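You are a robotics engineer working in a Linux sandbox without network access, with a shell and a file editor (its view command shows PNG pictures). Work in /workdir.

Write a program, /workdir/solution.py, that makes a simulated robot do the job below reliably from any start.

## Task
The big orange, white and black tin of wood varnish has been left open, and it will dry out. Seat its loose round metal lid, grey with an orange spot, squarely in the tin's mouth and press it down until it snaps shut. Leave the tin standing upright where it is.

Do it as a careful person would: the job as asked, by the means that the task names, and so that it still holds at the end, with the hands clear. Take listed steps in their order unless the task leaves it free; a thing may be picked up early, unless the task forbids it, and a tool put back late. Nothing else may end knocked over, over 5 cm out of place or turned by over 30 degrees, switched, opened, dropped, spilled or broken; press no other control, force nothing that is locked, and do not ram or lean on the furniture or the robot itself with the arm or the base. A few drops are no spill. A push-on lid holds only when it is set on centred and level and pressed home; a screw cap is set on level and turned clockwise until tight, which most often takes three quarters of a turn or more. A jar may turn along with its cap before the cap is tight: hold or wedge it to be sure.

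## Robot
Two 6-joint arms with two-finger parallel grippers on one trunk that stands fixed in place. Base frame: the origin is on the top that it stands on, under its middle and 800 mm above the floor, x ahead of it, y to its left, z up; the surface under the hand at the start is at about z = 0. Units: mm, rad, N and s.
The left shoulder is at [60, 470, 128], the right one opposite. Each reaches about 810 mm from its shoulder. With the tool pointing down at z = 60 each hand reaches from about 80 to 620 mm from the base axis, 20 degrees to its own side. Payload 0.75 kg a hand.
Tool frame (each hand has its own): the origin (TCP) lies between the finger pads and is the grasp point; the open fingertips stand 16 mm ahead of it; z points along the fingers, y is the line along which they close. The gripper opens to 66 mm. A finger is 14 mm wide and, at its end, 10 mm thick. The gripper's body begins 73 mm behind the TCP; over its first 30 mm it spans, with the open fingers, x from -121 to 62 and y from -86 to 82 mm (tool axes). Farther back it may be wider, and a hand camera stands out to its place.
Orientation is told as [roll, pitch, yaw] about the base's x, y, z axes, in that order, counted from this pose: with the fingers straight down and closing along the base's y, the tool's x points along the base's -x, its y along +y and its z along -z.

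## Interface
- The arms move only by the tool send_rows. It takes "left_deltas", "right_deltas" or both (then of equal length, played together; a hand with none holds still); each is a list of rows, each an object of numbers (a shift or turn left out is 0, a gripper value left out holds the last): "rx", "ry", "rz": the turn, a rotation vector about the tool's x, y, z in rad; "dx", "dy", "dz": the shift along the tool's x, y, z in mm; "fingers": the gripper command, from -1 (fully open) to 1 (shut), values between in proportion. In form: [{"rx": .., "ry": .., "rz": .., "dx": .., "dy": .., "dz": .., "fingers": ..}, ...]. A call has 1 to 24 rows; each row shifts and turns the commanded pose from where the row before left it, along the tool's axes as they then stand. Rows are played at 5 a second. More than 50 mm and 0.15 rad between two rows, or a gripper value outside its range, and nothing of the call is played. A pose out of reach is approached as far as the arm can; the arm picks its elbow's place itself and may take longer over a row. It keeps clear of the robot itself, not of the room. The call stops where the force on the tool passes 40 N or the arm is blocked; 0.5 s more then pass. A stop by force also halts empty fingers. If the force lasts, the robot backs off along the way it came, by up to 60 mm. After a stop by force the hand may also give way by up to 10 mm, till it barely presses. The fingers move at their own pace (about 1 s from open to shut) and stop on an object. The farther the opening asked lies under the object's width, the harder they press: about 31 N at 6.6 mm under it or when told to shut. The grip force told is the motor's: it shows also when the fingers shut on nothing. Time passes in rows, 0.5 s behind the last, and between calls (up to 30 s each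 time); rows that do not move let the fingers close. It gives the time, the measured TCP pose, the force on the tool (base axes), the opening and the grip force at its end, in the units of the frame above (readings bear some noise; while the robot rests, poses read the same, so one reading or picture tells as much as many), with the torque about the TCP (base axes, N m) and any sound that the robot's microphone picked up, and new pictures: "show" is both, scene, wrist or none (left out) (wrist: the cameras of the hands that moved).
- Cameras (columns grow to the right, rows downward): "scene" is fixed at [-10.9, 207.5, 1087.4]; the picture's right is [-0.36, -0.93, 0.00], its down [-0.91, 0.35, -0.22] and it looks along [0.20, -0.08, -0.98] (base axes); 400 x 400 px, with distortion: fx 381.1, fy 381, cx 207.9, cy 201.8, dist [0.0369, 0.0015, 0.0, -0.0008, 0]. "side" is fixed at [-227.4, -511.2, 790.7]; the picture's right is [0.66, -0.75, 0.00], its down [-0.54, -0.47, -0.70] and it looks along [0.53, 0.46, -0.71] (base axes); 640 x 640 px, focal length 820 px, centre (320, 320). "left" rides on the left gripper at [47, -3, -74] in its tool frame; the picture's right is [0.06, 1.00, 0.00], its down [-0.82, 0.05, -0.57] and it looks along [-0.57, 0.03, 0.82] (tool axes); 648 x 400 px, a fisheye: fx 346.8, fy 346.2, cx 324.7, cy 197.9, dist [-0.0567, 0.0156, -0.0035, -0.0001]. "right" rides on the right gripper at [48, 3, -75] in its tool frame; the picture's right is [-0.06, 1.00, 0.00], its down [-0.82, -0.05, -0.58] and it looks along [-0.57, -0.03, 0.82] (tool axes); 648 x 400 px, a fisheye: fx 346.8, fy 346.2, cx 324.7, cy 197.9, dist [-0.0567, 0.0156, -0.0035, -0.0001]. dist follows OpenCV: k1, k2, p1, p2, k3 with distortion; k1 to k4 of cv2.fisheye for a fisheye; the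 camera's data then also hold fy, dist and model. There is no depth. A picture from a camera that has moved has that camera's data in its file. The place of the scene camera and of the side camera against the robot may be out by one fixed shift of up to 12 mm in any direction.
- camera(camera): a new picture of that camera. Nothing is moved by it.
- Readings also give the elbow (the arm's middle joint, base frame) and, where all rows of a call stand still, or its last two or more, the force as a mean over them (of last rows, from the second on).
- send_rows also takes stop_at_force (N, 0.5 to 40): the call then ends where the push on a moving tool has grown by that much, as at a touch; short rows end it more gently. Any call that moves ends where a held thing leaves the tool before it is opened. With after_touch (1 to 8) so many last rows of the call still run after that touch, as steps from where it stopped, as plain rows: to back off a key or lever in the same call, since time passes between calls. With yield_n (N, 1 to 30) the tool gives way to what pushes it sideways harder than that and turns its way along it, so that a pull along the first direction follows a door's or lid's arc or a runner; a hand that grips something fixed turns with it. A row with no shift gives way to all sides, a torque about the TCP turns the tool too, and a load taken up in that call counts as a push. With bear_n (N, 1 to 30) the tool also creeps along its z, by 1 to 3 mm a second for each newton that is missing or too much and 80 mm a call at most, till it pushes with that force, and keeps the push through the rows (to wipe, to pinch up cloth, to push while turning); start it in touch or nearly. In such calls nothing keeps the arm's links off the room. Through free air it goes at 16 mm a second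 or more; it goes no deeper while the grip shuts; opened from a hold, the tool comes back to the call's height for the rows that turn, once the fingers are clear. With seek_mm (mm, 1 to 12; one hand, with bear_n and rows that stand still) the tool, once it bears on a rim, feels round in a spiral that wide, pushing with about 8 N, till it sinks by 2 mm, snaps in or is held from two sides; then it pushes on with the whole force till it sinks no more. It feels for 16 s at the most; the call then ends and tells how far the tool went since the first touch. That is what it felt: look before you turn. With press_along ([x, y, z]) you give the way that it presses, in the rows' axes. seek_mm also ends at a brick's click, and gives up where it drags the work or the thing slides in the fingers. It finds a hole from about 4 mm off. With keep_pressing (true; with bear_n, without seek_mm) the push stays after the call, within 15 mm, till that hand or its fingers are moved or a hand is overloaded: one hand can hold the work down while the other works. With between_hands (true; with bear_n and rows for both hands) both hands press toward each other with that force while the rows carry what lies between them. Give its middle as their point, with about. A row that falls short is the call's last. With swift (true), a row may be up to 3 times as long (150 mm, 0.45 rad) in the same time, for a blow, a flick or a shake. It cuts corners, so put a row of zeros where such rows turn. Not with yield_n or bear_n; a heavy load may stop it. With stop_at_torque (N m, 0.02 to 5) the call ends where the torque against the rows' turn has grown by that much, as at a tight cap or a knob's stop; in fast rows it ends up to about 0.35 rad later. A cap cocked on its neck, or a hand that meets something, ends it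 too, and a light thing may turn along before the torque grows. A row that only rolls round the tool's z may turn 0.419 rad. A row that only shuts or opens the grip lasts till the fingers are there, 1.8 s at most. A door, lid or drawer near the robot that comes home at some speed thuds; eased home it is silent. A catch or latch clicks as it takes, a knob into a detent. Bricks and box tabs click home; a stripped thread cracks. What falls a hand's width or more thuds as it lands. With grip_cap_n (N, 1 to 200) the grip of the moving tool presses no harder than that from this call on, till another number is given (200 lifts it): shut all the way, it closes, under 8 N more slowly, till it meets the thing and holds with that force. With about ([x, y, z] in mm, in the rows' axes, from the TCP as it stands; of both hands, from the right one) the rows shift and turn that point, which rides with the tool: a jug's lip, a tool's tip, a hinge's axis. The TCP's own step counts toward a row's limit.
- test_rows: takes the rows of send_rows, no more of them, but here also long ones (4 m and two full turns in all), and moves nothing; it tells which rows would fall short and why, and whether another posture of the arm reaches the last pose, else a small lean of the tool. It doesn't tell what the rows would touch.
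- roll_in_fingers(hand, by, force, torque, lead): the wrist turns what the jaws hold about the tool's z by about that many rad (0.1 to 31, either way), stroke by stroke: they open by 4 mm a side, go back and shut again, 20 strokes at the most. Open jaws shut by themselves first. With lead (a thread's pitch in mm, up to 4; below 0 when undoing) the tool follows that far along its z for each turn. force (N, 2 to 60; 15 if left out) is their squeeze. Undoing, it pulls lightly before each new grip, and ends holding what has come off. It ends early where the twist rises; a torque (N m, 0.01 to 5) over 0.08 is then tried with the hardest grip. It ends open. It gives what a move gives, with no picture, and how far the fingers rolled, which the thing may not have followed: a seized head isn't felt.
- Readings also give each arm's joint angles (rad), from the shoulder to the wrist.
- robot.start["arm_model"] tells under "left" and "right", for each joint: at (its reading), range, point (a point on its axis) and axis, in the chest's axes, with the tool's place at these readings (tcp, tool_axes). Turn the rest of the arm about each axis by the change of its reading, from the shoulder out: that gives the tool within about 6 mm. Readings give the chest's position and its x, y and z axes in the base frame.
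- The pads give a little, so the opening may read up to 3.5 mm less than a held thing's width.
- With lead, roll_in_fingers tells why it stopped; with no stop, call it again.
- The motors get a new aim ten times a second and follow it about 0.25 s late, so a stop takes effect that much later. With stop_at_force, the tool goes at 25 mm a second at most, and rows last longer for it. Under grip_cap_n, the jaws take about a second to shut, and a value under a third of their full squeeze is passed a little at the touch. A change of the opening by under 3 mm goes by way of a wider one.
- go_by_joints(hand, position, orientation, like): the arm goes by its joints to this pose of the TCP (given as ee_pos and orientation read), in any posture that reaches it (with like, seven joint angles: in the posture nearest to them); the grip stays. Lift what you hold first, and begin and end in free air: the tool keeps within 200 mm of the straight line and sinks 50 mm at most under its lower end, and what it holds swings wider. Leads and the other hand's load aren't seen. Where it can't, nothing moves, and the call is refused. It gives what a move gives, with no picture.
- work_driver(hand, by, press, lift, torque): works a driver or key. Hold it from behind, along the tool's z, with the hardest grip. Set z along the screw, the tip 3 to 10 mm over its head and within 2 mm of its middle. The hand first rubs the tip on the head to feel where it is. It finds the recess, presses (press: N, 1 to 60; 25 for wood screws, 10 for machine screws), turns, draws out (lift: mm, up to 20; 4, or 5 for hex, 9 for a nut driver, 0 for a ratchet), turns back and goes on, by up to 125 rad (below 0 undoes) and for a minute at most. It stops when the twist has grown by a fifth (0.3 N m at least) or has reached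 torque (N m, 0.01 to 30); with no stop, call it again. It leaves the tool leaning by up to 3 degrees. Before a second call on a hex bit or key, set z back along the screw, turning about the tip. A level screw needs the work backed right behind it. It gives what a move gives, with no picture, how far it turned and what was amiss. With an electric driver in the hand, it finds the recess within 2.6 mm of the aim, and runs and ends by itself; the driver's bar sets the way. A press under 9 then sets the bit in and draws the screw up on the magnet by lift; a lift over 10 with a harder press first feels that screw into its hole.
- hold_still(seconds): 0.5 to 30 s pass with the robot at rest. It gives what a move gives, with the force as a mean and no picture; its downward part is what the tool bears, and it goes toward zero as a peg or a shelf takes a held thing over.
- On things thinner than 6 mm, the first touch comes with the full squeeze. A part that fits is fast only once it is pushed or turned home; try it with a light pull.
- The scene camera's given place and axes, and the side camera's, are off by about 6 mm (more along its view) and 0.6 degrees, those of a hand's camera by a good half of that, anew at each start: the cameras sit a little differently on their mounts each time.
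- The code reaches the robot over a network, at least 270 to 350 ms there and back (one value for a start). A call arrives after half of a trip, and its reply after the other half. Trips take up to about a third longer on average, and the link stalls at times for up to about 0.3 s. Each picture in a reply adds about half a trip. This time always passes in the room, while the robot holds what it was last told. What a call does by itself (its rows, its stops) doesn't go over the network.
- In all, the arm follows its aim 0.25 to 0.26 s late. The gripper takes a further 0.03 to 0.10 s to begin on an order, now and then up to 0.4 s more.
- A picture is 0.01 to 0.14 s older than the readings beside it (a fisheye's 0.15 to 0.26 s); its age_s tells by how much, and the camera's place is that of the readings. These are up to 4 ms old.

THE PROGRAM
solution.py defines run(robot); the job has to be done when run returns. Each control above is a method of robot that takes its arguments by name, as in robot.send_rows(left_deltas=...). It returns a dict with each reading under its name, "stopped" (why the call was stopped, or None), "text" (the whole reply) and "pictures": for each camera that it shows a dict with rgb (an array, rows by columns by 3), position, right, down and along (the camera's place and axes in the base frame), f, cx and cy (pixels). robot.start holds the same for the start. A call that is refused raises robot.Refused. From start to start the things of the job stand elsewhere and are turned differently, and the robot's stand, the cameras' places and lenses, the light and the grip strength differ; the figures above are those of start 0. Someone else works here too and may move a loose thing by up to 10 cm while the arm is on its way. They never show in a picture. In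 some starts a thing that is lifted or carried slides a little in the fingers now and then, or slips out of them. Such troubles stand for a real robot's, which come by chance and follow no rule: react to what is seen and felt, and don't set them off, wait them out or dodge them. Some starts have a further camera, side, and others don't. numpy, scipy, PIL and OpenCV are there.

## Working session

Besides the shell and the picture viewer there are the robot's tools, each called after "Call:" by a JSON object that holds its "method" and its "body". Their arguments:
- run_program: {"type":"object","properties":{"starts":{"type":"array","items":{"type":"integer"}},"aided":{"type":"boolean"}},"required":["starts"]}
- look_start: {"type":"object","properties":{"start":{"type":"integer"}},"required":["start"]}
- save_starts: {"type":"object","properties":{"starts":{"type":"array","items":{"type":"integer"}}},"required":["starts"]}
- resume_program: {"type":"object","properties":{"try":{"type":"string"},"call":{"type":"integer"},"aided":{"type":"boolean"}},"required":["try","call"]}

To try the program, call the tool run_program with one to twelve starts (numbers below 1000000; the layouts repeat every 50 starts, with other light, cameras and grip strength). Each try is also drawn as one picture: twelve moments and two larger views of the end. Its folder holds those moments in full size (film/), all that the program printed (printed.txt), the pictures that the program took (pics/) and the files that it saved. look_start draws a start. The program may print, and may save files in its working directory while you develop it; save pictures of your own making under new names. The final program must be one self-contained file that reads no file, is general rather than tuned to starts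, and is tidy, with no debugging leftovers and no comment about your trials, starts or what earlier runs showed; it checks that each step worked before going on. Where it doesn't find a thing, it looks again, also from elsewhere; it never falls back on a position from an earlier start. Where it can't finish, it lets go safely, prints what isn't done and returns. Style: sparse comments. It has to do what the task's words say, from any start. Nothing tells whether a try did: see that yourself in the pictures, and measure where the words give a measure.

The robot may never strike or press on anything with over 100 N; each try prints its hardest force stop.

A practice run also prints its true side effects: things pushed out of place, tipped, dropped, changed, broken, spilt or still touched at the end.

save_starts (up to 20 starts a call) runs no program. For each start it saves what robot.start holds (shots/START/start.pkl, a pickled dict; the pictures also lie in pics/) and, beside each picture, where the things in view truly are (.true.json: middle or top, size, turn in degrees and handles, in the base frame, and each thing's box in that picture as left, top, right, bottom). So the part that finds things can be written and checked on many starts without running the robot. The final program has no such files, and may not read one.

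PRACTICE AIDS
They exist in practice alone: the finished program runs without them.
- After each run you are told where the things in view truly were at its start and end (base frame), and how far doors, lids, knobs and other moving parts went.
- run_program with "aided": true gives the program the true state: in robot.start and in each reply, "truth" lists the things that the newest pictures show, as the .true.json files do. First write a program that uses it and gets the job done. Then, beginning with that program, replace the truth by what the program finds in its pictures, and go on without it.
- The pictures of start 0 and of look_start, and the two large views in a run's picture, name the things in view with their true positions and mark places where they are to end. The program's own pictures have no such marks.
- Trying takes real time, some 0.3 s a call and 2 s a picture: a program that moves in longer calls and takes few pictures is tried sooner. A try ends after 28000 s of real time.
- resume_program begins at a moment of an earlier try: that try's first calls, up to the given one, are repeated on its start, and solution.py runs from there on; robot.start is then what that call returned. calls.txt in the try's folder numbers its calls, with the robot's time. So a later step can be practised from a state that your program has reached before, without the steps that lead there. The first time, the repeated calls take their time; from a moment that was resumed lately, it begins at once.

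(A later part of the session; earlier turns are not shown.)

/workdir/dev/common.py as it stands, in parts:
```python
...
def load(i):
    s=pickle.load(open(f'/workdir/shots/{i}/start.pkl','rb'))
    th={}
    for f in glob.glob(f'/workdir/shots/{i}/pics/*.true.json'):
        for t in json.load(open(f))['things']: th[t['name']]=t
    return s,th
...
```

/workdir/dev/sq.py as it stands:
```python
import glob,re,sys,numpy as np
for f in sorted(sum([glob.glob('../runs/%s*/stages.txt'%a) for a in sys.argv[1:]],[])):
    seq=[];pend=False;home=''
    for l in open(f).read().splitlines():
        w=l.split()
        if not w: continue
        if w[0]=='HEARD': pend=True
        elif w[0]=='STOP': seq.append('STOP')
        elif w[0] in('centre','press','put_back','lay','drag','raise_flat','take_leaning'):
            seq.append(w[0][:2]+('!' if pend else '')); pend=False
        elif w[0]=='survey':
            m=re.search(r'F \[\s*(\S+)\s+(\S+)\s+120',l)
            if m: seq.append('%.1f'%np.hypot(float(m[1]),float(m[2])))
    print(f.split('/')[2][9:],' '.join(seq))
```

Call:
{"method": "run_program", "body": {"starts": [24005,24110,24229,24332,24433,24539,24648,24749,24845,24937,25026,25102]}}

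```text
start 24005: the program ran to its end; ended at 275 s after 85 calls; force stops 0; side effects: none; picture: runs/041_start24005/film.png
truly, at the start (base frame, mm): wood varnish tin middle [181.0, 38.0, 59.0], turned -139.0 degrees; lid of the blue paint middle [350.0, 195.0, 45.0], turned 180.0 degrees; lid of the red paint middle [430.0, 195.0, 45.0], turned 180.0 degrees; lid of the green paint middle [270.0, 195.0, 45.0], turned 180.0 degrees; pot of blue paint middle [350.0, 195.0, 24.0], turned 180.0 degrees; pot of red paint middle [430.0, 195.0, 24.0], turned 180.0 degrees; pot of green paint middle [270.0, 195.0, 24.0], turned 180.0 degrees; rinsing glass middle [265.0, 305.0, 46.0], turned 180.0 degrees; red art brush middle [425.0, 265.0, 5.0], turned 3.0 degrees; lid middle [214.0, -25.0, 49.0], turned -159.0 degrees; blue art brush middle [430.0, 305.0, 5.0], turned -3.0 degrees; stirring stick middle [480.0, 145.0, 2.0], turned -4.0 degrees; model table middle [310.0, 425.0, 51.0], turned 172.0 degrees; model stool middle [480.0, 390.0, 38.0], turned -168.0 degrees; teach arm upper link middle [563.0, 8.0, 127.0], turned to -0.0 degrees (shut 0.0, open 60.0); teach arm fore link middle [554.0, -18.0, 90.0], turned to 0.0 degrees (shut 0.0, open 100.0)
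truly, at the end (base frame, mm): wood varnish tin middle [181.0, 36.0, 59.0], turned -135.0 degrees; model table middle [310.0, 425.0, 51.0], turned 172.0 degrees; paint mixing cup middle [260.0, 535.0, 23.0], turned 180.0 degrees; model stool middle [480.0, 390.0, 38.0], turned -168.0 degrees; rinsing glass middle [265.0, 305.0, 46.0], turned 180.0 degrees; plywood offcut middle [410.0, 595.0, 5.0], turned -145.0 degrees; beeswax block middle [275.0, 640.0, 11.0], turned -85.0 degrees; small wooden chair middle [627.0, -431.0, 165.0], turned 174.0 degrees; blue art brush middle [430.0, 305.0, 5.0], turned -3.0 degrees; plywood offcut middle [385.0, 650.0, 5.0], turned 160.0 degrees; lid of the blue paint middle [350.0, 195.0, 45.0], turned 180.0 degrees; lid of the green paint middle [270.0, 195.0, 45.0], turned 180.0 degrees; red art brush middle [425.0, 265.0, 5.0], turned 3.0 degrees; lid of the red paint middle [430.0, 195.0, 45.0], turned 180.0 degrees; pot of blue paint middle [350.0, 195.0, 24.0], turned 180.0 degrees; pot of green paint middle [270.0, 195.0, 24.0], turned 180.0 degrees
truly, parts that move: teach arm upper link turns from 0 (shut) to 60 (open) degrees: -0 at the start, -0 to -0 on the way, -0 at the end; teach arm fore link turns from 0 (shut) to 100 (open) degrees: 0 at the start, 0 to 0 on the way, 0 at the end; teach arm hand turns from 0 (shut) to 110 (open) degrees: 0 at the start, 0 to 0 on the way, 0 at the end; teach arm swivel turns from 0 (shut) to -45 (open) degrees: -0 at the start, -0 to -0 on the way, -0 at the end; turntable plate turns from 0 (shut) to 90 (open) degrees: 0 at the start, 0 to 0 on the way, 0 at the end
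Setback: the tin isn't where it was
The lid is shut.
take lay lay cent pres put_

start 24110: the program ran to its end; ended at 262 s after 98 calls; force stops 0; side effects: none; picture: runs/041_start24110/film.png
truly, at the start (base frame, mm): wood varnish tin middle [133.0, -34.0, 59.0], turned -5.0 degrees; plywood offcut middle [410.0, 495.0, 5.0], turned -145.0 degrees; model table middle [310.0, 325.0, 51.0], turned 172.0 degrees; plywood offcut middle [385.0, 550.0, 5.0], turned 160.0 degrees; paint mixing cup middle [260.0, 435.0, 23.0], turned 180.0 degrees; beeswax block middle [275.0, 540.0, 11.0], turned -85.0 degrees; battery charger middle [520.0, 550.0, 14.0], turned -90.0 degrees; model stool middle [480.0, 290.0, 38.0], turned -168.0 degrees; sanding block middle [425.0, 660.0, 15.0], turned -176.0 degrees; sponge middle [275.0, 655.0, 16.0]; battery charger plug middle [628.0, 665.0, 78.0], turned -90.0 degrees; small wooden chair middle [627.0, -531.0, 165.0], turned 174.0 degrees; lid middle [200.0, -155.0, 2.0], turned 180.0 degrees; charging lead middle [603.0, 310.0, 2.0]; blue art brush middle [430.0, 205.0, 5.0], turned -3.0 degrees; teach arm fore link middle [554.0, -118.0, 90.0], turned to 0.0 degrees (shut 0.0, open 100.0)
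truly, at the end (base frame, mm): wood varnish tin middle [131.0, -38.0, 59.0], turned -10.0 degrees; model table middle [310.0, 325.0, 51.0], turned 172.0 degrees; paint mixing cup middle [260.0, 435.0, 23.0], turned 180.0 degrees; beeswax block middle [275.0, 540.0, 11.0], turned -85.0 degrees; plywood offcut middle [410.0, 495.0, 5.0], turned -145.0 degrees; plywood offcut middle [385.0, 550.0, 5.0], turned 160.0 degrees; model stool middle [480.0, 290.0, 38.0], turned -168.0 degrees; small wooden chair middle [627.0, -531.0, 165.0], turned 174.0 degrees; sponge middle [275.0, 655.0, 16.0]; rinsing glass middle [265.0, 205.0, 46.0], turned 180.0 degrees; battery charger middle [520.0, 550.0, 14.0], turned -90.0 degrees; sanding block middle [425.0, 660.0, 15.0], turned -176.0 degrees; turntable plate middle [623.0, -541.0, 72.0], turned to 0.0 degrees (shut 0.0, open 90.0); blue art brush middle [430.0, 205.0, 5.0], turned -3.0 degrees; red art brush middle [425.0, 165.0, 5.0], turned 3.0 degrees; lid of the green paint middle [270.0, 95.0, 45.0], turned 180.0 degrees
truly, parts that move: teach arm fore link turns from 0 (shut) to 100 (open) degrees: 0 at the start, 0 to 0 on the way, 0 at the end; teach arm upper link turns from 0 (shut) to 60 (open) degrees: -0 at the start, -0 to -0 on the way, -0 at the end; turntable plate turns from 0 (shut) to 90 (open) degrees: 0 at the start, 0 to 0 on the way, 0 at the end; teach arm hand turns from 0 (shut) to 110 (open) degrees: 0 at the start, 0 to 0 on the way, 0 at the end
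The lid is shut.
drag rais lay cent cent pres put_

start 24229: the program ran to its end; ended at 184 s after 65 calls; force stops 0; side effects: none; picture: runs/041_start24229/film.png
truly, at the start (base frame, mm): wood varnish tin middle [200.0, -12.0, 59.0], turned -23.0 degrees; lid of the blue paint middle [350.0, 145.0, 45.0], turned 180.0 degrees; lid of the red paint middle [430.0, 145.0, 45.0], turned 180.0 degrees; lid of the green paint middle [270.0, 145.0, 45.0], turned 180.0 degrees; pot of blue paint middle [350.0, 145.0, 24.0], turned 180.0 degrees; pot of red paint middle [430.0, 145.0, 24.0], turned 180.0 degrees; pot of green paint middle [270.0, 145.0, 24.0], turned 180.0 degrees; red elbow wire middle [557.0, -52.0, 147.0]; green elbow wire middle [557.0, -50.0, 142.0]; teach arm upper link middle [563.0, -42.0, 127.0], turned to -0.0 degrees (shut 0.0, open 60.0); stirring stick middle [480.0, 95.0, 2.0], turned -4.0 degrees; lid middle [207.0, -86.0, 48.0], turned -175.0 degrees; red art brush middle [425.0, 215.0, 5.0], turned 3.0 degrees; teach arm fore link middle [554.0, -67.0, 90.0], turned to 0.0 degrees (shut 0.0, open 100.0); rinsing glass middle [265.0, 255.0, 46.0], turned 180.0 degrees; teach arm swivel middle [587.0, -17.0, 85.0], turned to -0.0 degrees (shut 0.0, open -45.0)
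truly, at the end (base frame, mm): wood varnish tin middle [201.0, -7.0, 59.0], turned -24.0 degrees; model table middle [310.0, 375.0, 51.0], turned 172.0 degrees; paint mixing cup middle [260.0, 485.0, 23.0], turned -180.0 degrees; beeswax block middle [275.0, 590.0, 11.0], turned -85.0 degrees; model stool middle [480.0, 340.0, 38.0], turned -168.0 degrees; plywood offcut middle [410.0, 545.0, 5.0], turned -145.0 degrees; rinsing glass middle [265.0, 255.0, 46.0], turned 180.0 degrees; plywood offcut middle [385.0, 600.0, 5.0], turned 160.0 degrees; small wooden chair middle [627.0, -481.0, 165.0], turned 174.0 degrees; turntable plate middle [624.0, -491.0, 72.0], turned to 0.0 degrees (shut 0.0, open 90.0); blue art brush middle [430.0, 255.0, 5.0], turned -3.0 degrees; battery charger middle [520.0, 600.0, 14.0], turned -90.0 degrees; sanding block middle [425.0, 710.0, 15.0], turned -176.0 degrees; lid of the green paint middle [270.0, 145.0, 45.0], turned 180.0 degrees; lid of the blue paint middle [350.0, 145.0, 45.0], turned 180.0 degrees; red art brush middle [425.0, 215.0, 5.0], turned 3.0 degrees
truly, parts that move: teach arm upper link turns from 0 (shut) to 60 (open) degrees: -0 at the start, -0 to -0 on the way, -0 at the end; teach arm fore link turns from 0 (shut) to 100 (open) degrees: 0 at the start, 0 to 0 on the way, 0 at the end; teach arm swivel turns from 0 (shut) to -45 (open) degrees: -0 at the start, -0 to -0 on the way, -0 at the end; teach arm hand turns from 0 (shut) to 110 (open) degrees: 0 at the start, 0 to 0 on the way, 0 at the end; turntable plate turns from 0 (shut) to 90 (open) degrees: 0 at the start, 0 to 0 on the way, 0 at the end
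The lid is shut.
take lay cent pres

start 24332: the program ran to its end; ended at 287 s after 103 calls; force stops 0; side effects: none; picture: runs/041_start24332/film.png
truly, at the start (base frame, mm): wood varnish tin middle [161.0, 21.0, 59.0], turned 66.0 degrees; lid of the blue paint middle [350.0, 145.0, 45.0], turned 180.0 degrees; lid of the green paint middle [270.0, 145.0, 45.0], turned 180.0 degrees; lid of the red paint middle [430.0, 145.0, 45.0], turned 180.0 degrees; pot of blue paint middle [350.0, 145.0, 24.0], turned 180.0 degrees; pot of green paint middle [270.0, 145.0, 24.0], turned 180.0 degrees; pot of red paint middle [430.0, 145.0, 24.0], turned 180.0 degrees; stirring stick middle [480.0, 95.0, 2.0], turned -4.0 degrees; lid middle [200.0, -105.0, 2.0], turned 180.0 degrees; rinsing glass middle [265.0, 255.0, 46.0], turned 180.0 degrees; red art brush middle [425.0, 215.0, 5.0], turned 3.0 degrees; red elbow wire middle [557.0, -52.0, 147.0]; teach arm upper link middle [563.0, -42.0, 127.0], turned to -0.0 degrees (shut 0.0, open 60.0); blue art brush middle [430.0, 255.0, 5.0], turned -3.0 degrees; teach arm fore link middle [554.0, -68.0, 90.0], turned to 0.0 degrees (shut 0.0, open 100.0); teach arm swivel middle [587.0, -17.0, 85.0], turned to -0.0 degrees (shut 0.0, open -45.0)
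truly, at the end (base frame, mm): wood varnish tin middle [161.0, 20.0, 59.0], turned 62.0 degrees; model table middle [310.0, 375.0, 51.0], turned 172.0 degrees; model stool middle [480.0, 340.0, 38.0], turned -168.0 degrees; plywood offcut middle [410.0, 545.0, 5.0], turned -145.0 degrees; rinsing glass middle [265.0, 255.0, 46.0], turned 180.0 degrees; plywood offcut middle [385.0, 600.0, 5.0], turned 160.0 degrees; small wooden chair middle [627.0, -481.0, 165.0], turned 174.0 degrees; blue art brush middle [430.0, 255.0, 5.0], turned -3.0 degrees; battery charger middle [520.0, 600.0, 14.0], turned -90.0 degrees; turntable plate middle [623.0, -491.0, 72.0], turned to 0.0 degrees (shut 0.0, open 90.0); lid of the blue paint middle [350.0, 145.0, 45.0], turned 180.0 degrees; red art brush middle [425.0, 215.0, 5.0], turned 3.0 degrees; lid of the green paint middle [270.0, 145.0, 45.0], turned 180.0 degrees; sanding block middle [425.0, 710.0, 15.0], turned -176.0 degrees; lid of the red paint middle [430.0, 145.0, 45.0], turned 180.0 degrees; pot of blue paint middle [350.0, 145.0, 24.0], turned 180.0 degrees
truly, parts that move: teach arm upper link turns from 0 (shut) to 60 (open) degrees: -0 at the start, -0 to -0 on the way, -0 at the end; teach arm fore link turns from 0 (shut) to 100 (open) degrees: 0 at the start, 0 to 0 on the way, 0 at the end; teach arm swivel turns from 0 (shut) to -45 (open) degrees: -0 at the start, -0 to -0 on the way, -0 at the end; teach arm hand turns from 0 (shut) to 110 (open) degrees: 0 at the start, 0 to 0 on the way, 0 at the end; turntable plate turns from 0 (shut) to 90 (open) degrees: 0 at the start, 0 to 0 on the way, 0 at the end
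The lid is shut.
drag rais lay cent pres put_

start 24433: the program ran to its end; ended at 262 s after 81 calls; force stops 0; side effects: none; picture: runs/041_start24433/film.png
truly, at the start (base frame, mm): wood varnish tin middle [164.0, 40.0, 59.0], turned -1.0 degrees; lid of the blue paint middle [350.0, 145.0, 45.0], turned 180.0 degrees; lid of the green paint middle [270.0, 145.0, 45.0], turned 180.0 degrees; lid of the red paint middle [430.0, 145.0, 45.0], turned 180.0 degrees; pot of blue paint middle [350.0, 145.0, 24.0], turned 180.0 degrees; pot of green paint middle [270.0, 145.0, 24.0], turned 180.0 degrees; pot of red paint middle [430.0, 145.0, 24.0], turned 180.0 degrees; lid middle [200.0, -105.0, 2.0], turned 180.0 degrees; stirring stick middle [480.0, 95.0, 2.0], turned -4.0 degrees; rinsing glass middle [265.0, 255.0, 46.0], turned 180.0 degrees; red elbow wire middle [557.0, -52.0, 147.0]; red art brush middle [425.0, 215.0, 5.0], turned 3.0 degrees; teach arm upper link middle [563.0, -42.0, 127.0], turned to -0.0 degrees (shut 0.0, open 60.0); teach arm fore link middle [554.0, -68.0, 90.0], turned to 0.0 degrees (shut 0.0, open 100.0); blue art brush middle [430.0, 255.0, 5.0], turned -3.0 degrees; teach arm swivel middle [587.0, -17.0, 85.0], turned to -0.0 degrees (shut 0.0, open -45.0)
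truly, at the end (base frame, mm): wood varnish tin middle [157.0, 64.0, 59.0], turned 3.0 degrees; model table middle [310.0, 375.0, 51.0], turned 172.0 degrees; plywood offcut middle [410.0, 545.0, 5.0], turned -145.0 degrees; model stool middle [480.0, 340.0, 38.0], turned -168.0 degrees; plywood offcut middle [385.0, 600.0, 5.0], turned 160.0 degrees; rinsing glass middle [265.0, 255.0, 46.0], turned 180.0 degrees; small wooden chair middle [627.0, -481.0, 165.0], turned 174.0 degrees; battery charger middle [520.0, 600.0, 14.0], turned -90.0 degrees; blue art brush middle [430.0, 255.0, 5.0], turned -3.0 degrees; sanding block middle [425.0, 710.0, 15.0], turned -176.0 degrees; red art brush middle [425.0, 215.0, 5.0], turned 3.0 degrees; turntable plate middle [623.0, -491.0, 72.0], turned to 0.0 degrees (shut 0.0, open 90.0); lid of the green paint middle [270.0, 145.0, 45.0], turned 180.0 degrees; lid of the blue paint middle [350.0, 145.0, 45.0], turned 180.0 degrees; lid of the red paint middle [430.0, 145.0, 45.0], turned 180.0 degrees; pot of green paint middle [270.0, 145.0, 24.0], turned 180.0 degrees
truly, parts that move: teach arm upper link turns from 0 (shut) to 60 (open) degrees: -0 at the start, -0 to -0 on the way, -0 at the end; teach arm fore link turns from 0 (shut) to 100 (open) degrees: 0 at the start, 0 to 0 on the way, 0 at the end; teach arm swivel turns from 0 (shut) to -45 (open) degrees: -0 at the start, -0 to -0 on the way, -0 at the end; teach arm hand turns from 0 (shut) to 110 (open) degrees: 0 at the start, 0 to 0 on the way, 0 at the end; turntable plate turns from 0 (shut) to 90 (open) degrees: 0 at the start, 0 to 0 on the way, 0 at the end
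Setback: the arm was stopped: out of reach
Setback: the arm was stopped: out of reach
Setback: the arm was stopped: out of reach
Setback: the arm was stopped: out of reach
Setback: the arm was stopped: out of reach
Setback: the arm was stopped: out of reach
Setback: the arm was stopped: out of reach
Setback: the arm was stopped: out of reach
Not done: the lid is not shut on the tin.
Not done: the tin stands about 24 mm from where it stood.
drag rais lay cent cent

start 24539: the program ran to its end; ended at 204 s after 85 calls; force stops 0; side effects: none; picture: runs/041_start24539/film.png
truly, at the start (base frame, mm): wood varnish tin middle [74.0, -250.0, 59.0], turned -56.0 degrees; sanding block middle [425.0, 510.0, 15.0], turned -176.0 degrees; plywood offcut middle [385.0, 400.0, 5.0], turned 160.0 degrees; sponge middle [275.0, 505.0, 16.0]; battery charger middle [520.0, 400.0, 14.0], turned -90.0 degrees; plywood offcut middle [410.0, 345.0, 5.0], turned -145.0 degrees; beeswax block middle [275.0, 390.0, 11.0], turned -85.0 degrees; battery charger plug middle [628.0, 515.0, 78.0], turned -90.0 degrees; teach arm upper link middle [563.0, -242.0, 127.0], turned to -0.0 degrees (shut 0.0, open 60.0); teach arm fore link middle [554.0, -268.0, 90.0], turned to 0.0 degrees (shut 0.0, open 100.0); battery charger cord middle [574.0, 492.0, 11.0]; lid middle [200.0, -305.0, 2.0], turned 180.0 degrees; paint mixing cup middle [260.0, 285.0, 23.0], turned 180.0 degrees; teach arm hand middle [549.0, -251.0, 38.0], turned to 0.0 degrees (shut 0.0, open 110.0); teach arm swivel middle [587.0, -217.0, 85.0], turned to -0.0 degrees (shut 0.0, open -45.0); model table middle [310.0, 175.0, 51.0], turned 172.0 degrees
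truly, at the end (base frame, mm): wood varnish tin middle [73.0, -247.0, 59.0], turned -53.0 degrees; sponge middle [275.0, 505.0, 16.0]; beeswax block middle [275.0, 390.0, 11.0], turned -85.0 degrees; plywood offcut middle [385.0, 400.0, 5.0], turned 160.0 degrees; sanding block middle [425.0, 510.0, 15.0], turned -176.0 degrees; paint mixing cup middle [260.0, 285.0, 23.0], turned 180.0 degrees; plywood offcut middle [410.0, 345.0, 5.0], turned -145.0 degrees; model table middle [310.0, 175.0, 51.0], turned 172.0 degrees; battery charger middle [520.0, 400.0, 14.0], turned -90.0 degrees; lid middle [73.0, -247.0, 119.0], turned -174.0 degrees; teach arm fore link middle [554.0, -268.0, 90.0], turned to 0.0 degrees (shut 0.0, open 100.0); teach arm upper link middle [563.0, -242.0, 127.0], turned to -0.0 degrees (shut 0.0, open 60.0); battery charger plug middle [628.0, 515.0, 78.0], turned -90.0 degrees; battery charger cord middle [574.0, 492.0, 11.0]; small wooden chair middle [627.0, -681.0, 165.0], turned 174.0 degrees; teach arm hand middle [549.0, -251.0, 38.0], turned to 0.0 degrees (shut 0.0, open 110.0)
truly, parts that move: teach arm upper link turns from 0 (shut) to 60 (open) degrees: -0 at the start, -0 to -0 on the way, -0 at the end; teach arm fore link turns from 0 (shut) to 100 (open) degrees: 0 at the start, 0 to 0 on the way, 0 at the end; teach arm hand turns from 0 (shut) to 110 (open) degrees: 0 at the start, 0 to 0 on the way, 0 at the end; teach arm swivel turns from 0 (shut) to -45 (open) degrees: -0 at the start, -0 to -0 on the way, -0 at the end
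The lid is shut.
drag rais lay cent pres put_

start 24648: the program ran to its end; ended at 251 s after 94 calls; force stops 0; side effects: none; picture: runs/041_start24648/film.png
truly, at the start (base frame, mm): wood varnish tin middle [177.0, -30.0, 59.0], turned 114.0 degrees; lid of the blue paint middle [350.0, 145.0, 45.0], turned 180.0 degrees; lid of the green paint middle [270.0, 145.0, 45.0], turned 180.0 degrees; lid of the red paint middle [430.0, 145.0, 45.0], turned 180.0 degrees; pot of blue paint middle [350.0, 145.0, 24.0], turned 180.0 degrees; pot of green paint middle [270.0, 145.0, 24.0], turned 180.0 degrees; pot of red paint middle [430.0, 145.0, 24.0], turned 180.0 degrees; rinsing glass middle [265.0, 255.0, 46.0], turned 180.0 degrees; stirring stick middle [480.0, 95.0, 2.0], turned -4.0 degrees; red art brush middle [425.0, 215.0, 5.0], turned 3.0 degrees; teach arm fore link middle [554.0, -68.0, 90.0], turned to 0.0 degrees (shut 0.0, open 100.0); teach arm upper link middle [563.0, -42.0, 127.0], turned to -0.0 degrees (shut 0.0, open 60.0); blue art brush middle [430.0, 255.0, 5.0], turned -3.0 degrees; lid middle [172.0, -185.0, 2.0], turned 162.0 degrees; teach arm hand middle [549.0, -51.0, 38.0], turned to 0.0 degrees (shut 0.0, open 110.0); teach arm swivel middle [587.0, -17.0, 85.0], turned to -0.0 degrees (shut 0.0, open -45.0)
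truly, at the end (base frame, mm): wood varnish tin middle [172.0, -36.0, 59.0], turned 110.0 degrees; model table middle [310.0, 375.0, 51.0], turned 172.0 degrees; paint mixing cup middle [260.0, 485.0, 23.0], turned 180.0 degrees; beeswax block middle [275.0, 590.0, 11.0], turned -85.0 degrees; model stool middle [480.0, 340.0, 38.0], turned -168.0 degrees; plywood offcut middle [410.0, 545.0, 5.0], turned -145.0 degrees; rinsing glass middle [265.0, 255.0, 46.0], turned 180.0 degrees; plywood offcut middle [385.0, 600.0, 5.0], turned 160.0 degrees; small wooden chair middle [627.0, -481.0, 165.0], turned 174.0 degrees; sponge middle [275.0, 705.0, 16.0]; blue art brush middle [430.0, 255.0, 5.0], turned -3.0 degrees; battery charger middle [520.0, 600.0, 14.0], turned -90.0 degrees; turntable plate middle [623.0, -491.0, 72.0], turned to 0.0 degrees (shut 0.0, open 90.0); lid of the green paint middle [270.0, 145.0, 45.0], turned 180.0 degrees; lid of the blue paint middle [350.0, 145.0, 45.0], turned 180.0 degrees; sanding block middle [425.0, 710.0, 15.0], turned -176.0 degrees
truly, parts that move: teach arm fore link turns from 0 (shut) to 100 (open) degrees: 0 at the start, 0 to 0 on the way, 0 at the end; teach arm upper link turns from 0 (shut) to 60 (open) degrees: -0 at the start, -0 to -0 on the way, -0 at the end; teach arm hand turns from 0 (shut) to 110 (open) degrees: 0 at the start, 0 to 0 on the way, 0 at the end; teach arm swivel turns from 0 (shut) to -45 (open) degrees: -0 at the start, -0 to -0 on the way, -0 at the end; turntable plate turns from 0 (shut) to 90 (open) degrees: 0 at the start, 0 to 0 on the way, 0 at the end
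The lid is shut.
drag rais lay cent pres put_

start 24749: the program ran to its end; ended at 122 s after 42 calls; force stops 0; side effects: none; picture: runs/041_start24749/film.png
truly, at the start (base frame, mm): wood varnish tin middle [159.0, -73.0, 59.0], turned -170.0 degrees; model table middle [310.0, 425.0, 51.0], turned 172.0 degrees; model stool middle [480.0, 390.0, 38.0], turned -168.0 degrees; small wooden chair middle [627.0, -431.0, 165.0], turned 174.0 degrees; paint mixing cup middle [260.0, 535.0, 23.0], turned 180.0 degrees; plywood offcut middle [410.0, 595.0, 5.0], turned -145.0 degrees; turntable plate middle [623.0, -441.0, 72.0], turned to 0.0 degrees (shut 0.0, open 90.0); blue art brush middle [430.0, 305.0, 5.0], turned -3.0 degrees; rinsing glass middle [265.0, 305.0, 46.0], turned 180.0 degrees; plywood offcut middle [385.0, 650.0, 5.0], turned 160.0 degrees; beeswax block middle [275.0, 640.0, 11.0], turned -85.0 degrees; red art brush middle [425.0, 265.0, 5.0], turned 3.0 degrees; battery charger middle [520.0, 650.0, 14.0], turned -90.0 degrees; charging lead middle [603.0, 410.0, 2.0]; lid of the red paint middle [430.0, 195.0, 45.0], turned 180.0 degrees; lid of the blue paint middle [350.0, 195.0, 45.0], turned 180.0 degrees
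truly, at the end (base frame, mm): wood varnish tin middle [163.0, -76.0, 59.0], turned -175.0 degrees; model table middle [310.0, 425.0, 51.0], turned 172.0 degrees; paint mixing cup middle [260.0, 535.0, 23.0], turned 180.0 degrees; rinsing glass middle [265.0, 305.0, 46.0], turned 180.0 degrees; model stool middle [480.0, 390.0, 38.0], turned -168.0 degrees; small wooden chair middle [627.0, -431.0, 165.0], turned 174.0 degrees; plywood offcut middle [410.0, 595.0, 5.0], turned -145.0 degrees; beeswax block middle [275.0, 640.0, 11.0], turned -85.0 degrees; blue art brush middle [430.0, 305.0, 5.0], turned -3.0 degrees; lid of the green paint middle [270.0, 195.0, 45.0], turned 180.0 degrees; lid of the blue paint middle [350.0, 195.0, 45.0], turned 180.0 degrees; plywood offcut middle [385.0, 650.0, 5.0], turned 160.0 degrees; red art brush middle [425.0, 265.0, 5.0], turned 3.0 degrees; lid of the red paint middle [430.0, 195.0, 45.0], turned 180.0 degrees; pot of green paint middle [270.0, 195.0, 24.0], turned 180.0 degrees; pot of blue paint middle [350.0, 195.0, 24.0], turned 180.0 degrees
truly, parts that move: turntable plate turns from 0 (shut) to 90 (open) degrees: 0 at the start, 0 to 0 on the way, 0 at the end; teach arm fore link turns from 0 (shut) to 100 (open) degrees: 0 at the start, 0 to 0 on the way, 0 at the end; teach arm upper link turns from 0 (shut) to 60 (open) degrees: -0 at the start, -0 to -0 on the way, -0 at the end; teach arm hand turns from 0 (shut) to 110 (open) degrees: 0 at the start, 0 to 0 on the way, 0 at the end; teach arm swivel turns from 0 (shut) to -45 (open) degrees: -0 at the start, -0 to -0 on the way, -0 at the end
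The lid is shut.
cent pres put_

start 24845: the program ran to its end; ended at 170 s after 58 calls; force stops 0; side effects: none; picture: runs/041_start24845/film.png
truly, at the start (base frame, mm): wood varnish tin middle [117.0, -78.0, 59.0], turned 98.0 degrees; model table middle [310.0, 375.0, 51.0], turned 172.0 degrees; model stool middle [480.0, 340.0, 38.0], turned -168.0 degrees; plywood offcut middle [410.0, 545.0, 5.0], turned -145.0 degrees; paint mixing cup middle [260.0, 485.0, 23.0], turned 180.0 degrees; plywood offcut middle [385.0, 600.0, 5.0], turned 160.0 degrees; small wooden chair middle [627.0, -481.0, 165.0], turned 174.0 degrees; beeswax block middle [275.0, 590.0, 11.0], turned -85.0 degrees; battery charger middle [520.0, 600.0, 14.0], turned -90.0 degrees; turntable plate middle [623.0, -491.0, 72.0], turned to 0.0 degrees (shut 0.0, open 90.0); blue art brush middle [430.0, 255.0, 5.0], turned -3.0 degrees; rinsing glass middle [265.0, 255.0, 46.0], turned 180.0 degrees; sanding block middle [425.0, 710.0, 15.0], turned -176.0 degrees; charging lead middle [603.0, 360.0, 2.0]; sponge middle [275.0, 705.0, 16.0]; red art brush middle [425.0, 215.0, 5.0], turned 3.0 degrees
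truly, at the end (base frame, mm): wood varnish tin middle [109.0, -77.0, 59.0], turned 98.0 degrees; model table middle [310.0, 375.0, 51.0], turned 172.0 degrees; paint mixing cup middle [260.0, 485.0, 23.0], turned 180.0 degrees; model stool middle [480.0, 340.0, 38.0], turned -168.0 degrees; beeswax block middle [275.0, 590.0, 11.0], turned -85.0 degrees; plywood offcut middle [410.0, 545.0, 5.0], turned -145.0 degrees; rinsing glass middle [265.0, 255.0, 46.0], turned 180.0 degrees; plywood offcut middle [385.0, 600.0, 5.0], turned 160.0 degrees; small wooden chair middle [627.0, -481.0, 165.0], turned 174.0 degrees; blue art brush middle [430.0, 255.0, 5.0], turned -3.0 degrees; sponge middle [275.0, 705.0, 16.0]; turntable plate middle [623.0, -491.0, 72.0], turned to 0.0 degrees (shut 0.0, open 90.0); battery charger middle [520.0, 600.0, 14.0], turned -90.0 degrees; lid of the green paint middle [270.0, 145.0, 45.0], turned 180.0 degrees; lid of the blue paint middle [350.0, 145.0, 45.0], turned 180.0 degrees; red art brush middle [425.0, 215.0, 5.0], turned 3.0 degrees
truly, parts that move: turntable plate turns from 0 (shut) to 90 (open) degrees: 0 at the start, 0 to 0 on the way, 0 at the end; teach arm fore link turns from 0 (shut) to 100 (open) degrees: 0 at the start, 0 to 0 on the way, 0 at the end; teach arm upper link turns from 0 (shut) to 60 (open) degrees: -0 at the start, -0 to -0 on the way, -0 at the end; teach arm hand turns from 0 (shut) to 110 (open) degrees: 0 at the start, 0 to 0 on the way, 0 at the end
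The lid is shut.
take lay cent pres

start 24937: the program ran to its end; ended at 221 s after 86 calls; force stops 0; side effects: none; picture: runs/041_start24937/film.png
truly, at the start (base frame, mm): wood varnish tin middle [143.0, -37.0, 59.0], turned -175.0 degrees; lid of the blue paint middle [350.0, 195.0, 45.0], turned 180.0 degrees; red elbow wire middle [557.0, -2.0, 147.0]; green elbow wire middle [557.0, -1.0, 142.0]; lid of the green paint middle [270.0, 195.0, 45.0], turned 180.0 degrees; lid of the red paint middle [430.0, 195.0, 45.0], turned 180.0 degrees; teach arm upper link middle [563.0, 8.0, 127.0], turned to -0.0 degrees (shut 0.0, open 60.0); pot of blue paint middle [350.0, 195.0, 24.0], turned 180.0 degrees; pot of green paint middle [270.0, 195.0, 24.0], turned 180.0 degrees; pot of red paint middle [430.0, 195.0, 24.0], turned 180.0 degrees; teach arm fore link middle [554.0, -18.0, 90.0], turned to 0.0 degrees (shut 0.0, open 100.0); lid middle [288.0, -70.0, 2.0], turned -28.0 degrees; stirring stick middle [480.0, 145.0, 2.0], turned -4.0 degrees; teach arm swivel middle [587.0, 33.0, 85.0], turned to -0.0 degrees (shut 0.0, open -45.0); teach arm hand middle [549.0, -1.0, 38.0], turned to 0.0 degrees (shut 0.0, open 110.0); red art brush middle [425.0, 265.0, 5.0], turned 3.0 degrees
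truly, at the end (base frame, mm): wood varnish tin middle [144.0, -36.0, 59.0], turned -172.0 degrees; model table middle [310.0, 425.0, 51.0], turned 172.0 degrees; paint mixing cup middle [260.0, 535.0, 23.0], turned 180.0 degrees; model stool middle [480.0, 390.0, 38.0], turned -168.0 degrees; rinsing glass middle [265.0, 305.0, 46.0], turned 180.0 degrees; plywood offcut middle [410.0, 595.0, 5.0], turned -145.0 degrees; beeswax block middle [275.0, 640.0, 11.0], turned -85.0 degrees; small wooden chair middle [627.0, -431.0, 165.0], turned 174.0 degrees; plywood offcut middle [385.0, 650.0, 5.0], turned 160.0 degrees; blue art brush middle [430.0, 305.0, 5.0], turned -3.0 degrees; lid of the green paint middle [270.0, 195.0, 45.0], turned 180.0 degrees; lid of the blue paint middle [350.0, 195.0, 45.0], turned 180.0 degrees; red art brush middle [425.0, 265.0, 5.0], turned 3.0 degrees; lid of the red paint middle [430.0, 195.0, 45.0], turned 180.0 degrees; pot of green paint middle [270.0, 195.0, 24.0], turned 180.0 degrees; pot of blue paint middle [350.0, 195.0, 24.0], turned 180.0 degrees
truly, parts that move: teach arm upper link turns from 0 (shut) to 60 (open) degrees: -0 at the start, -0 to -0 on the way, -0 at the end; teach arm fore link turns from 0 (shut) to 100 (open) degrees: 0 at the start, 0 to 0 on the way, 0 at the end; teach arm swivel turns from 0 (shut) to -45 (open) degrees: -0 at the start, -0 to -0 on the way, -0 at the end; teach arm hand turns from 0 (shut) to 110 (open) degrees: 0 at the start, 0 to 0 on the way, 0 at the end
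The lid is shut.
drag rais lay cent pres put_

start 25026: the program ran to its end; ended at 282 s after 121 calls; force stops 0; side effects: none; picture: runs/041_start25026/film.png
truly, at the start (base frame, mm): wood varnish tin middle [79.0, -235.0, 59.0], turned -81.0 degrees; sanding block middle [425.0, 510.0, 15.0], turned -176.0 degrees; plywood offcut middle [385.0, 400.0, 5.0], turned 160.0 degrees; sponge middle [275.0, 505.0, 16.0]; lid middle [200.0, -305.0, 2.0], turned 180.0 degrees; battery charger plug middle [628.0, 515.0, 78.0], turned -90.0 degrees; battery charger middle [520.0, 400.0, 14.0], turned -90.0 degrees; plywood offcut middle [410.0, 345.0, 5.0], turned -145.0 degrees; beeswax block middle [275.0, 390.0, 11.0], turned -85.0 degrees; battery charger cord middle [574.0, 492.0, 11.0]; paint mixing cup middle [260.0, 285.0, 23.0], turned 180.0 degrees; teach arm upper link middle [563.0, -242.0, 127.0], turned to -0.0 degrees (shut 0.0, open 60.0); model table middle [310.0, 175.0, 51.0], turned 172.0 degrees; teach arm fore link middle [554.0, -268.0, 90.0], turned to 0.0 degrees (shut 0.0, open 100.0); red wrist wire middle [539.0, -256.0, 48.0]; lid of the green paint middle [270.0, -55.0, 45.0], turned 180.0 degrees
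truly, at the end (base frame, mm): wood varnish tin middle [74.0, -232.0, 59.0], turned -81.0 degrees; sponge middle [275.0, 505.0, 16.0]; beeswax block middle [275.0, 390.0, 11.0], turned -85.0 degrees; plywood offcut middle [385.0, 400.0, 5.0], turned 160.0 degrees; sanding block middle [425.0, 510.0, 15.0], turned -176.0 degrees; paint mixing cup middle [260.0, 285.0, 23.0], turned 180.0 degrees; plywood offcut middle [410.0, 345.0, 5.0], turned -145.0 degrees; model table middle [310.0, 175.0, 51.0], turned 172.0 degrees; teach arm upper link middle [563.0, -242.0, 127.0], turned to -0.0 degrees (shut 0.0, open 60.0); teach arm fore link middle [554.0, -268.0, 90.0], turned to 0.0 degrees (shut 0.0, open 100.0); battery charger middle [520.0, 400.0, 14.0], turned -90.0 degrees; lid middle [74.0, -232.0, 119.0], turned -158.0 degrees; red wrist wire middle [539.0, -256.0, 48.0]; battery charger plug middle [628.0, 515.0, 78.0], turned -90.0 degrees; teach arm hand middle [549.0, -251.0, 38.0], turned to 0.0 degrees (shut 0.0, open 110.0); battery charger cord middle [574.0, 492.0, 11.0]
truly, parts that move: teach arm upper link turns from 0 (shut) to 60 (open) degrees: -0 at the start, -0 to -0 on the way, -0 at the end; teach arm fore link turns from 0 (shut) to 100 (open) degrees: 0 at the start, 0 to 0 on the way, 0 at the end; teach arm hand turns from 0 (shut) to 110 (open) degrees: 0 at the start, 0 to 0 on the way, 0 at the end
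The lid is shut.
drag drag drag rais lay cent pres put_

start 25102: the program ran to its end; ended at 204 s after 79 calls; force stops 0; side effects: none; picture: runs/041_start25102/film.png
truly, at the start (base frame, mm): wood varnish tin middle [117.0, -138.0, 59.0], turned -129.0 degrees; model table middle [310.0, 375.0, 51.0], turned 172.0 degrees; plywood offcut middle [410.0, 545.0, 5.0], turned -145.0 degrees; model stool middle [480.0, 340.0, 38.0], turned -168.0 degrees; paint mixing cup middle [260.0, 485.0, 23.0], turned -180.0 degrees; plywood offcut middle [385.0, 600.0, 5.0], turned 160.0 degrees; beeswax block middle [275.0, 590.0, 11.0], turned -85.0 degrees; battery charger middle [520.0, 600.0, 14.0], turned -90.0 degrees; blue art brush middle [430.0, 255.0, 5.0], turned -3.0 degrees; rinsing glass middle [265.0, 255.0, 46.0], turned 180.0 degrees; sanding block middle [425.0, 710.0, 15.0], turned -176.0 degrees; charging lead middle [602.0, 360.0, 2.0]; sponge middle [275.0, 705.0, 16.0]; red art brush middle [425.0, 215.0, 5.0], turned 3.0 degrees; battery charger plug middle [628.0, 715.0, 78.0], turned -90.0 degrees; lid of the red paint middle [430.0, 145.0, 45.0], turned 180.0 degrees
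truly, at the end (base frame, mm): wood varnish tin middle [117.0, -139.0, 59.0], turned -130.0 degrees; model table middle [310.0, 375.0, 51.0], turned 172.0 degrees; paint mixing cup middle [260.0, 485.0, 23.0], turned -180.0 degrees; model stool middle [480.0, 340.0, 38.0], turned -168.0 degrees; beeswax block middle [275.0, 590.0, 11.0], turned -85.0 degrees; plywood offcut middle [410.0, 545.0, 5.0], turned -145.0 degrees; rinsing glass middle [265.0, 255.0, 46.0], turned 180.0 degrees; plywood offcut middle [385.0, 600.0, 5.0], turned 160.0 degrees; small wooden chair middle [627.0, -481.0, 165.0], turned 174.0 degrees; blue art brush middle [430.0, 255.0, 5.0], turned -3.0 degrees; sponge middle [275.0, 705.0, 16.0]; battery charger middle [520.0, 600.0, 14.0], turned -90.0 degrees; turntable plate middle [624.0, -491.0, 72.0], turned to 0.0 degrees (shut 0.0, open 90.0); lid middle [117.0, -139.0, 119.0], turned -70.0 degrees; lid of the green paint middle [270.0, 145.0, 45.0], turned 180.0 degrees; lid of the blue paint middle [350.0, 145.0, 45.0], turned 180.0 degrees
truly, parts that move: turntable plate turns from 0 (shut) to 90 (open) degrees: 0 at the start, 0 to 0 on the way, 0 at the end; teach arm fore link turns from 0 (shut) to 100 (open) degrees: 0 at the start, 0 to 0 on the way, 0 at the end; teach arm upper link turns from 0 (shut) to 60 (open) degrees: -0 at the start, -0 to -0 on the way, -0 at the end; teach arm hand turns from 0 (shut) to 110 (open) degrees: 0 at the start, 0 to 0 on the way, 0 at the end; teach arm swivel turns from 0 (shut) to -45 (open) degrees: -0 at the start, -0 to -0 on the way, -0 at the end
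The lid is shut.
drag rais lay cent pres put_
```

```bash
cd /workdir/dev; python3 sq.py 041; cat ../runs/041_start24433/stages.txt | cut -c1-150; python3 - <<'E'
import pickle,numpy as np
np.set_printoptions(precision=2,suppress=True,linewidth=200)
log,t=pickle.load(open('/workdir/runs/041_start24433/log.pkl','rb'))
n=0
for i,r in enumerate(log):
    if i>=60 and i<76 and 'left_ee_pos' in r: print(i,r['left_ee_pos'],r['left_joint angles'],'OUT' if 'out of reach' in r['text'] else '')
for i,r in enumerate(log):
    if 'out of reach' in r['text']:
        n+=1
        if n<3: print(i,[l for l in r['text'].splitlines() if 'reach' in l or 'allow' in l])
print([ (k,j['range'],j['at']) for k,j in enumerate([dict(range=a,at=b) for a,b in zip(log[0]['arm_model']['left']['range'],log[0]['arm_model']['left']['at'])])])
E
sed -n 62,70p ../runs/041_start24433/calls.txt | cut -c1-300
```

```text
24005 ta la la 18.8 18.5 ce 2.0 pr! 0.4 pu 0.8
24110 dr ra la 30.8 ce! 2.2 ce 2.0 pr 2.2 pu 2.3
24229 ta la 35.5 ce 0.7 pr! 0.4
24332 dr ra la 36.1 36.1 ce 1.5 pr 1.4 pu 1.4
24433 dr ra la 28.9 28.3 ce 28.2 ce
24539 dr ra la 30.9 ce 0.3 pr! 0.2 pu 0.4
24648 dr ra la 33.8 ce 0.6 pr! 0.6 pu 0.5
24749 45.2 ce 1.5 pr! 0.3 pu 0.4
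24845 ta la 31.3 ce 1.2 pr! 0.4
24937 dr ra la 27.7 ce 0.5 pr! 0.5 pu 0.9
25026 dr dr dr ra la 25.8 ce 0.6 pr! 0.5 pu 0.2
25102 dr ra la 27.2 ce 0.4 pr! 0.2 pu 0.5
prepare 8 off [ 0.  -0.  -0.1 -3.1  0.7 -2.1]
survey 10 F [  33.8 -145.5    3. ] t0 home [ 1.6 -0.8]
look_close 13 fix [-2.6  1.9 -0.9] 0.85
drag 21 
survey 24 F [  30.  -108.6    3. ] t0 home [ 1.3 -0.4]
look_close 27 fix [-1.9  2.  -1.3] 0.83
raise_flat 42 open 2.4
lay 51 
survey 54 F [  7.6 -27.9 120. ] t0 home [-6.  24.6]
prepare 62 off [ 0.  -0.3 -0.2 -0.  -1.  -4. ]
survey 63 F [  7.9 -27.2 120. ] t0 home [-5.1 23.6]
look_close 65 
centre 65 
survey 67 
survey 69 
survey 73 F [  8. -27. 120.] t0 home [-6.1 23.3]
look_close 75 
centre 75 
survey 77 
60 [209.5, 178.3, 219.5] [0.621, -0.305, 0.0, 2.168, 0.937, 1.199, 1.248] 
61 [284.1, 107.1, 213.3] [0.689, 0.33, 0.0, 1.381, 0.768, 1.707, 1.908] 
62 [225.8, 20.6, 195.7] [1.1, 0.719, 0.0, 0.639, 0.328, 2.079, 2.927] 
63 [174.5, 87.1, 272.3] [1.171, 0.042, 0.0, 1.396, 0.22, 1.562, 2.154] 
64 [305.1, 452.5, 304.9] [0.051, -0.33, 0.0, 1.653, 0.026, 1.841, -0.009] 
65 [307.3, 37.9, 188.4] [1.319, 0.986, 0.0, 0.387, -0.958, 2.201, 0.78] OUT
66 [306.6, 38.1, 187.8] [1.325, 0.986, 0.0, 0.403, -0.974, 2.199, 0.75] OUT
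67 [306.1, 39.7, 186.4] [1.332, 0.984, 0.0, 0.44, -1.009, 2.197, 0.7] OUT
68 [304.9, 40.9, 183.7] [1.337, 0.981, 0.0, 0.475, -1.03, 2.196, 0.661] OUT
69 [303.4, 41.1, 189.0] [1.353, 0.979, 0.0, 0.506, -1.105, 2.194, 0.55] OUT
70 [271.8, 14.8, 206.6] [1.47, 1.033, 0.0, 0.649, -1.553, 2.169, -0.168] 
71 [271.5, 12.0, 241.0] [1.471, 1.031, 0.0, 0.583, -1.681, 2.166, -0.401] 
72 [233.9, 63.4, 239.1] [1.199, 0.337, 0.0, 1.079, -0.072, 1.775, 1.426] 
73 [186.8, 63.2, 275.2] [1.147, 0.197, 0.0, 1.182, 0.264, 1.7, 1.813] 
74 [303.9, 452.8, 310.7] [0.066, -0.337, 0.0, 1.641, 0.003, 1.847, -0.007] 
75 [310.5, 37.8, 183.2] [1.314, 0.998, 0.0, 0.384, -0.958, 2.197, 0.761] OUT
65 ['left hand out of reach, approached as far as the arm can: row 23 (row 23: joint 5 at its end (1 is at the shoulder); short by 6.0 mm and 0.14 rad)', "left joints allow a turn about the tool's z of: [3.84, -2.269]"]
66 ['left hand out of reach, approached as far as the arm can: row 1 (row 1: joint 5 at its end (1 is at the shoulder); short by 2.0 mm and 0.087 rad)', "left joints allow a turn about the tool's z of: [3.84, -2.269]"]
[(0, [-3.05433, 3.05433], 0.93026), (1, [-1.81514, 1.22173], 0.43494), (2, [0.0, 0.0], 0.0), (3, [0.03491, 3.10669], 0.95958), (4, [-3.05433, 3.05433], 0.00017), (5, [-1.8326, 2.19911], 1.75947), (6, [-3.05433, 3.05433], 0.92956)]
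62 193.8 s send_rows
63 206.4 s send_rows
64 213.0 s send_rows
65 218.6 s send_rows
66 219.7 s send_rows
67 220.9 s send_rows
68 222.1 s send_rows
69 223.4 s send_rows
70 226.1 s send_rows
```

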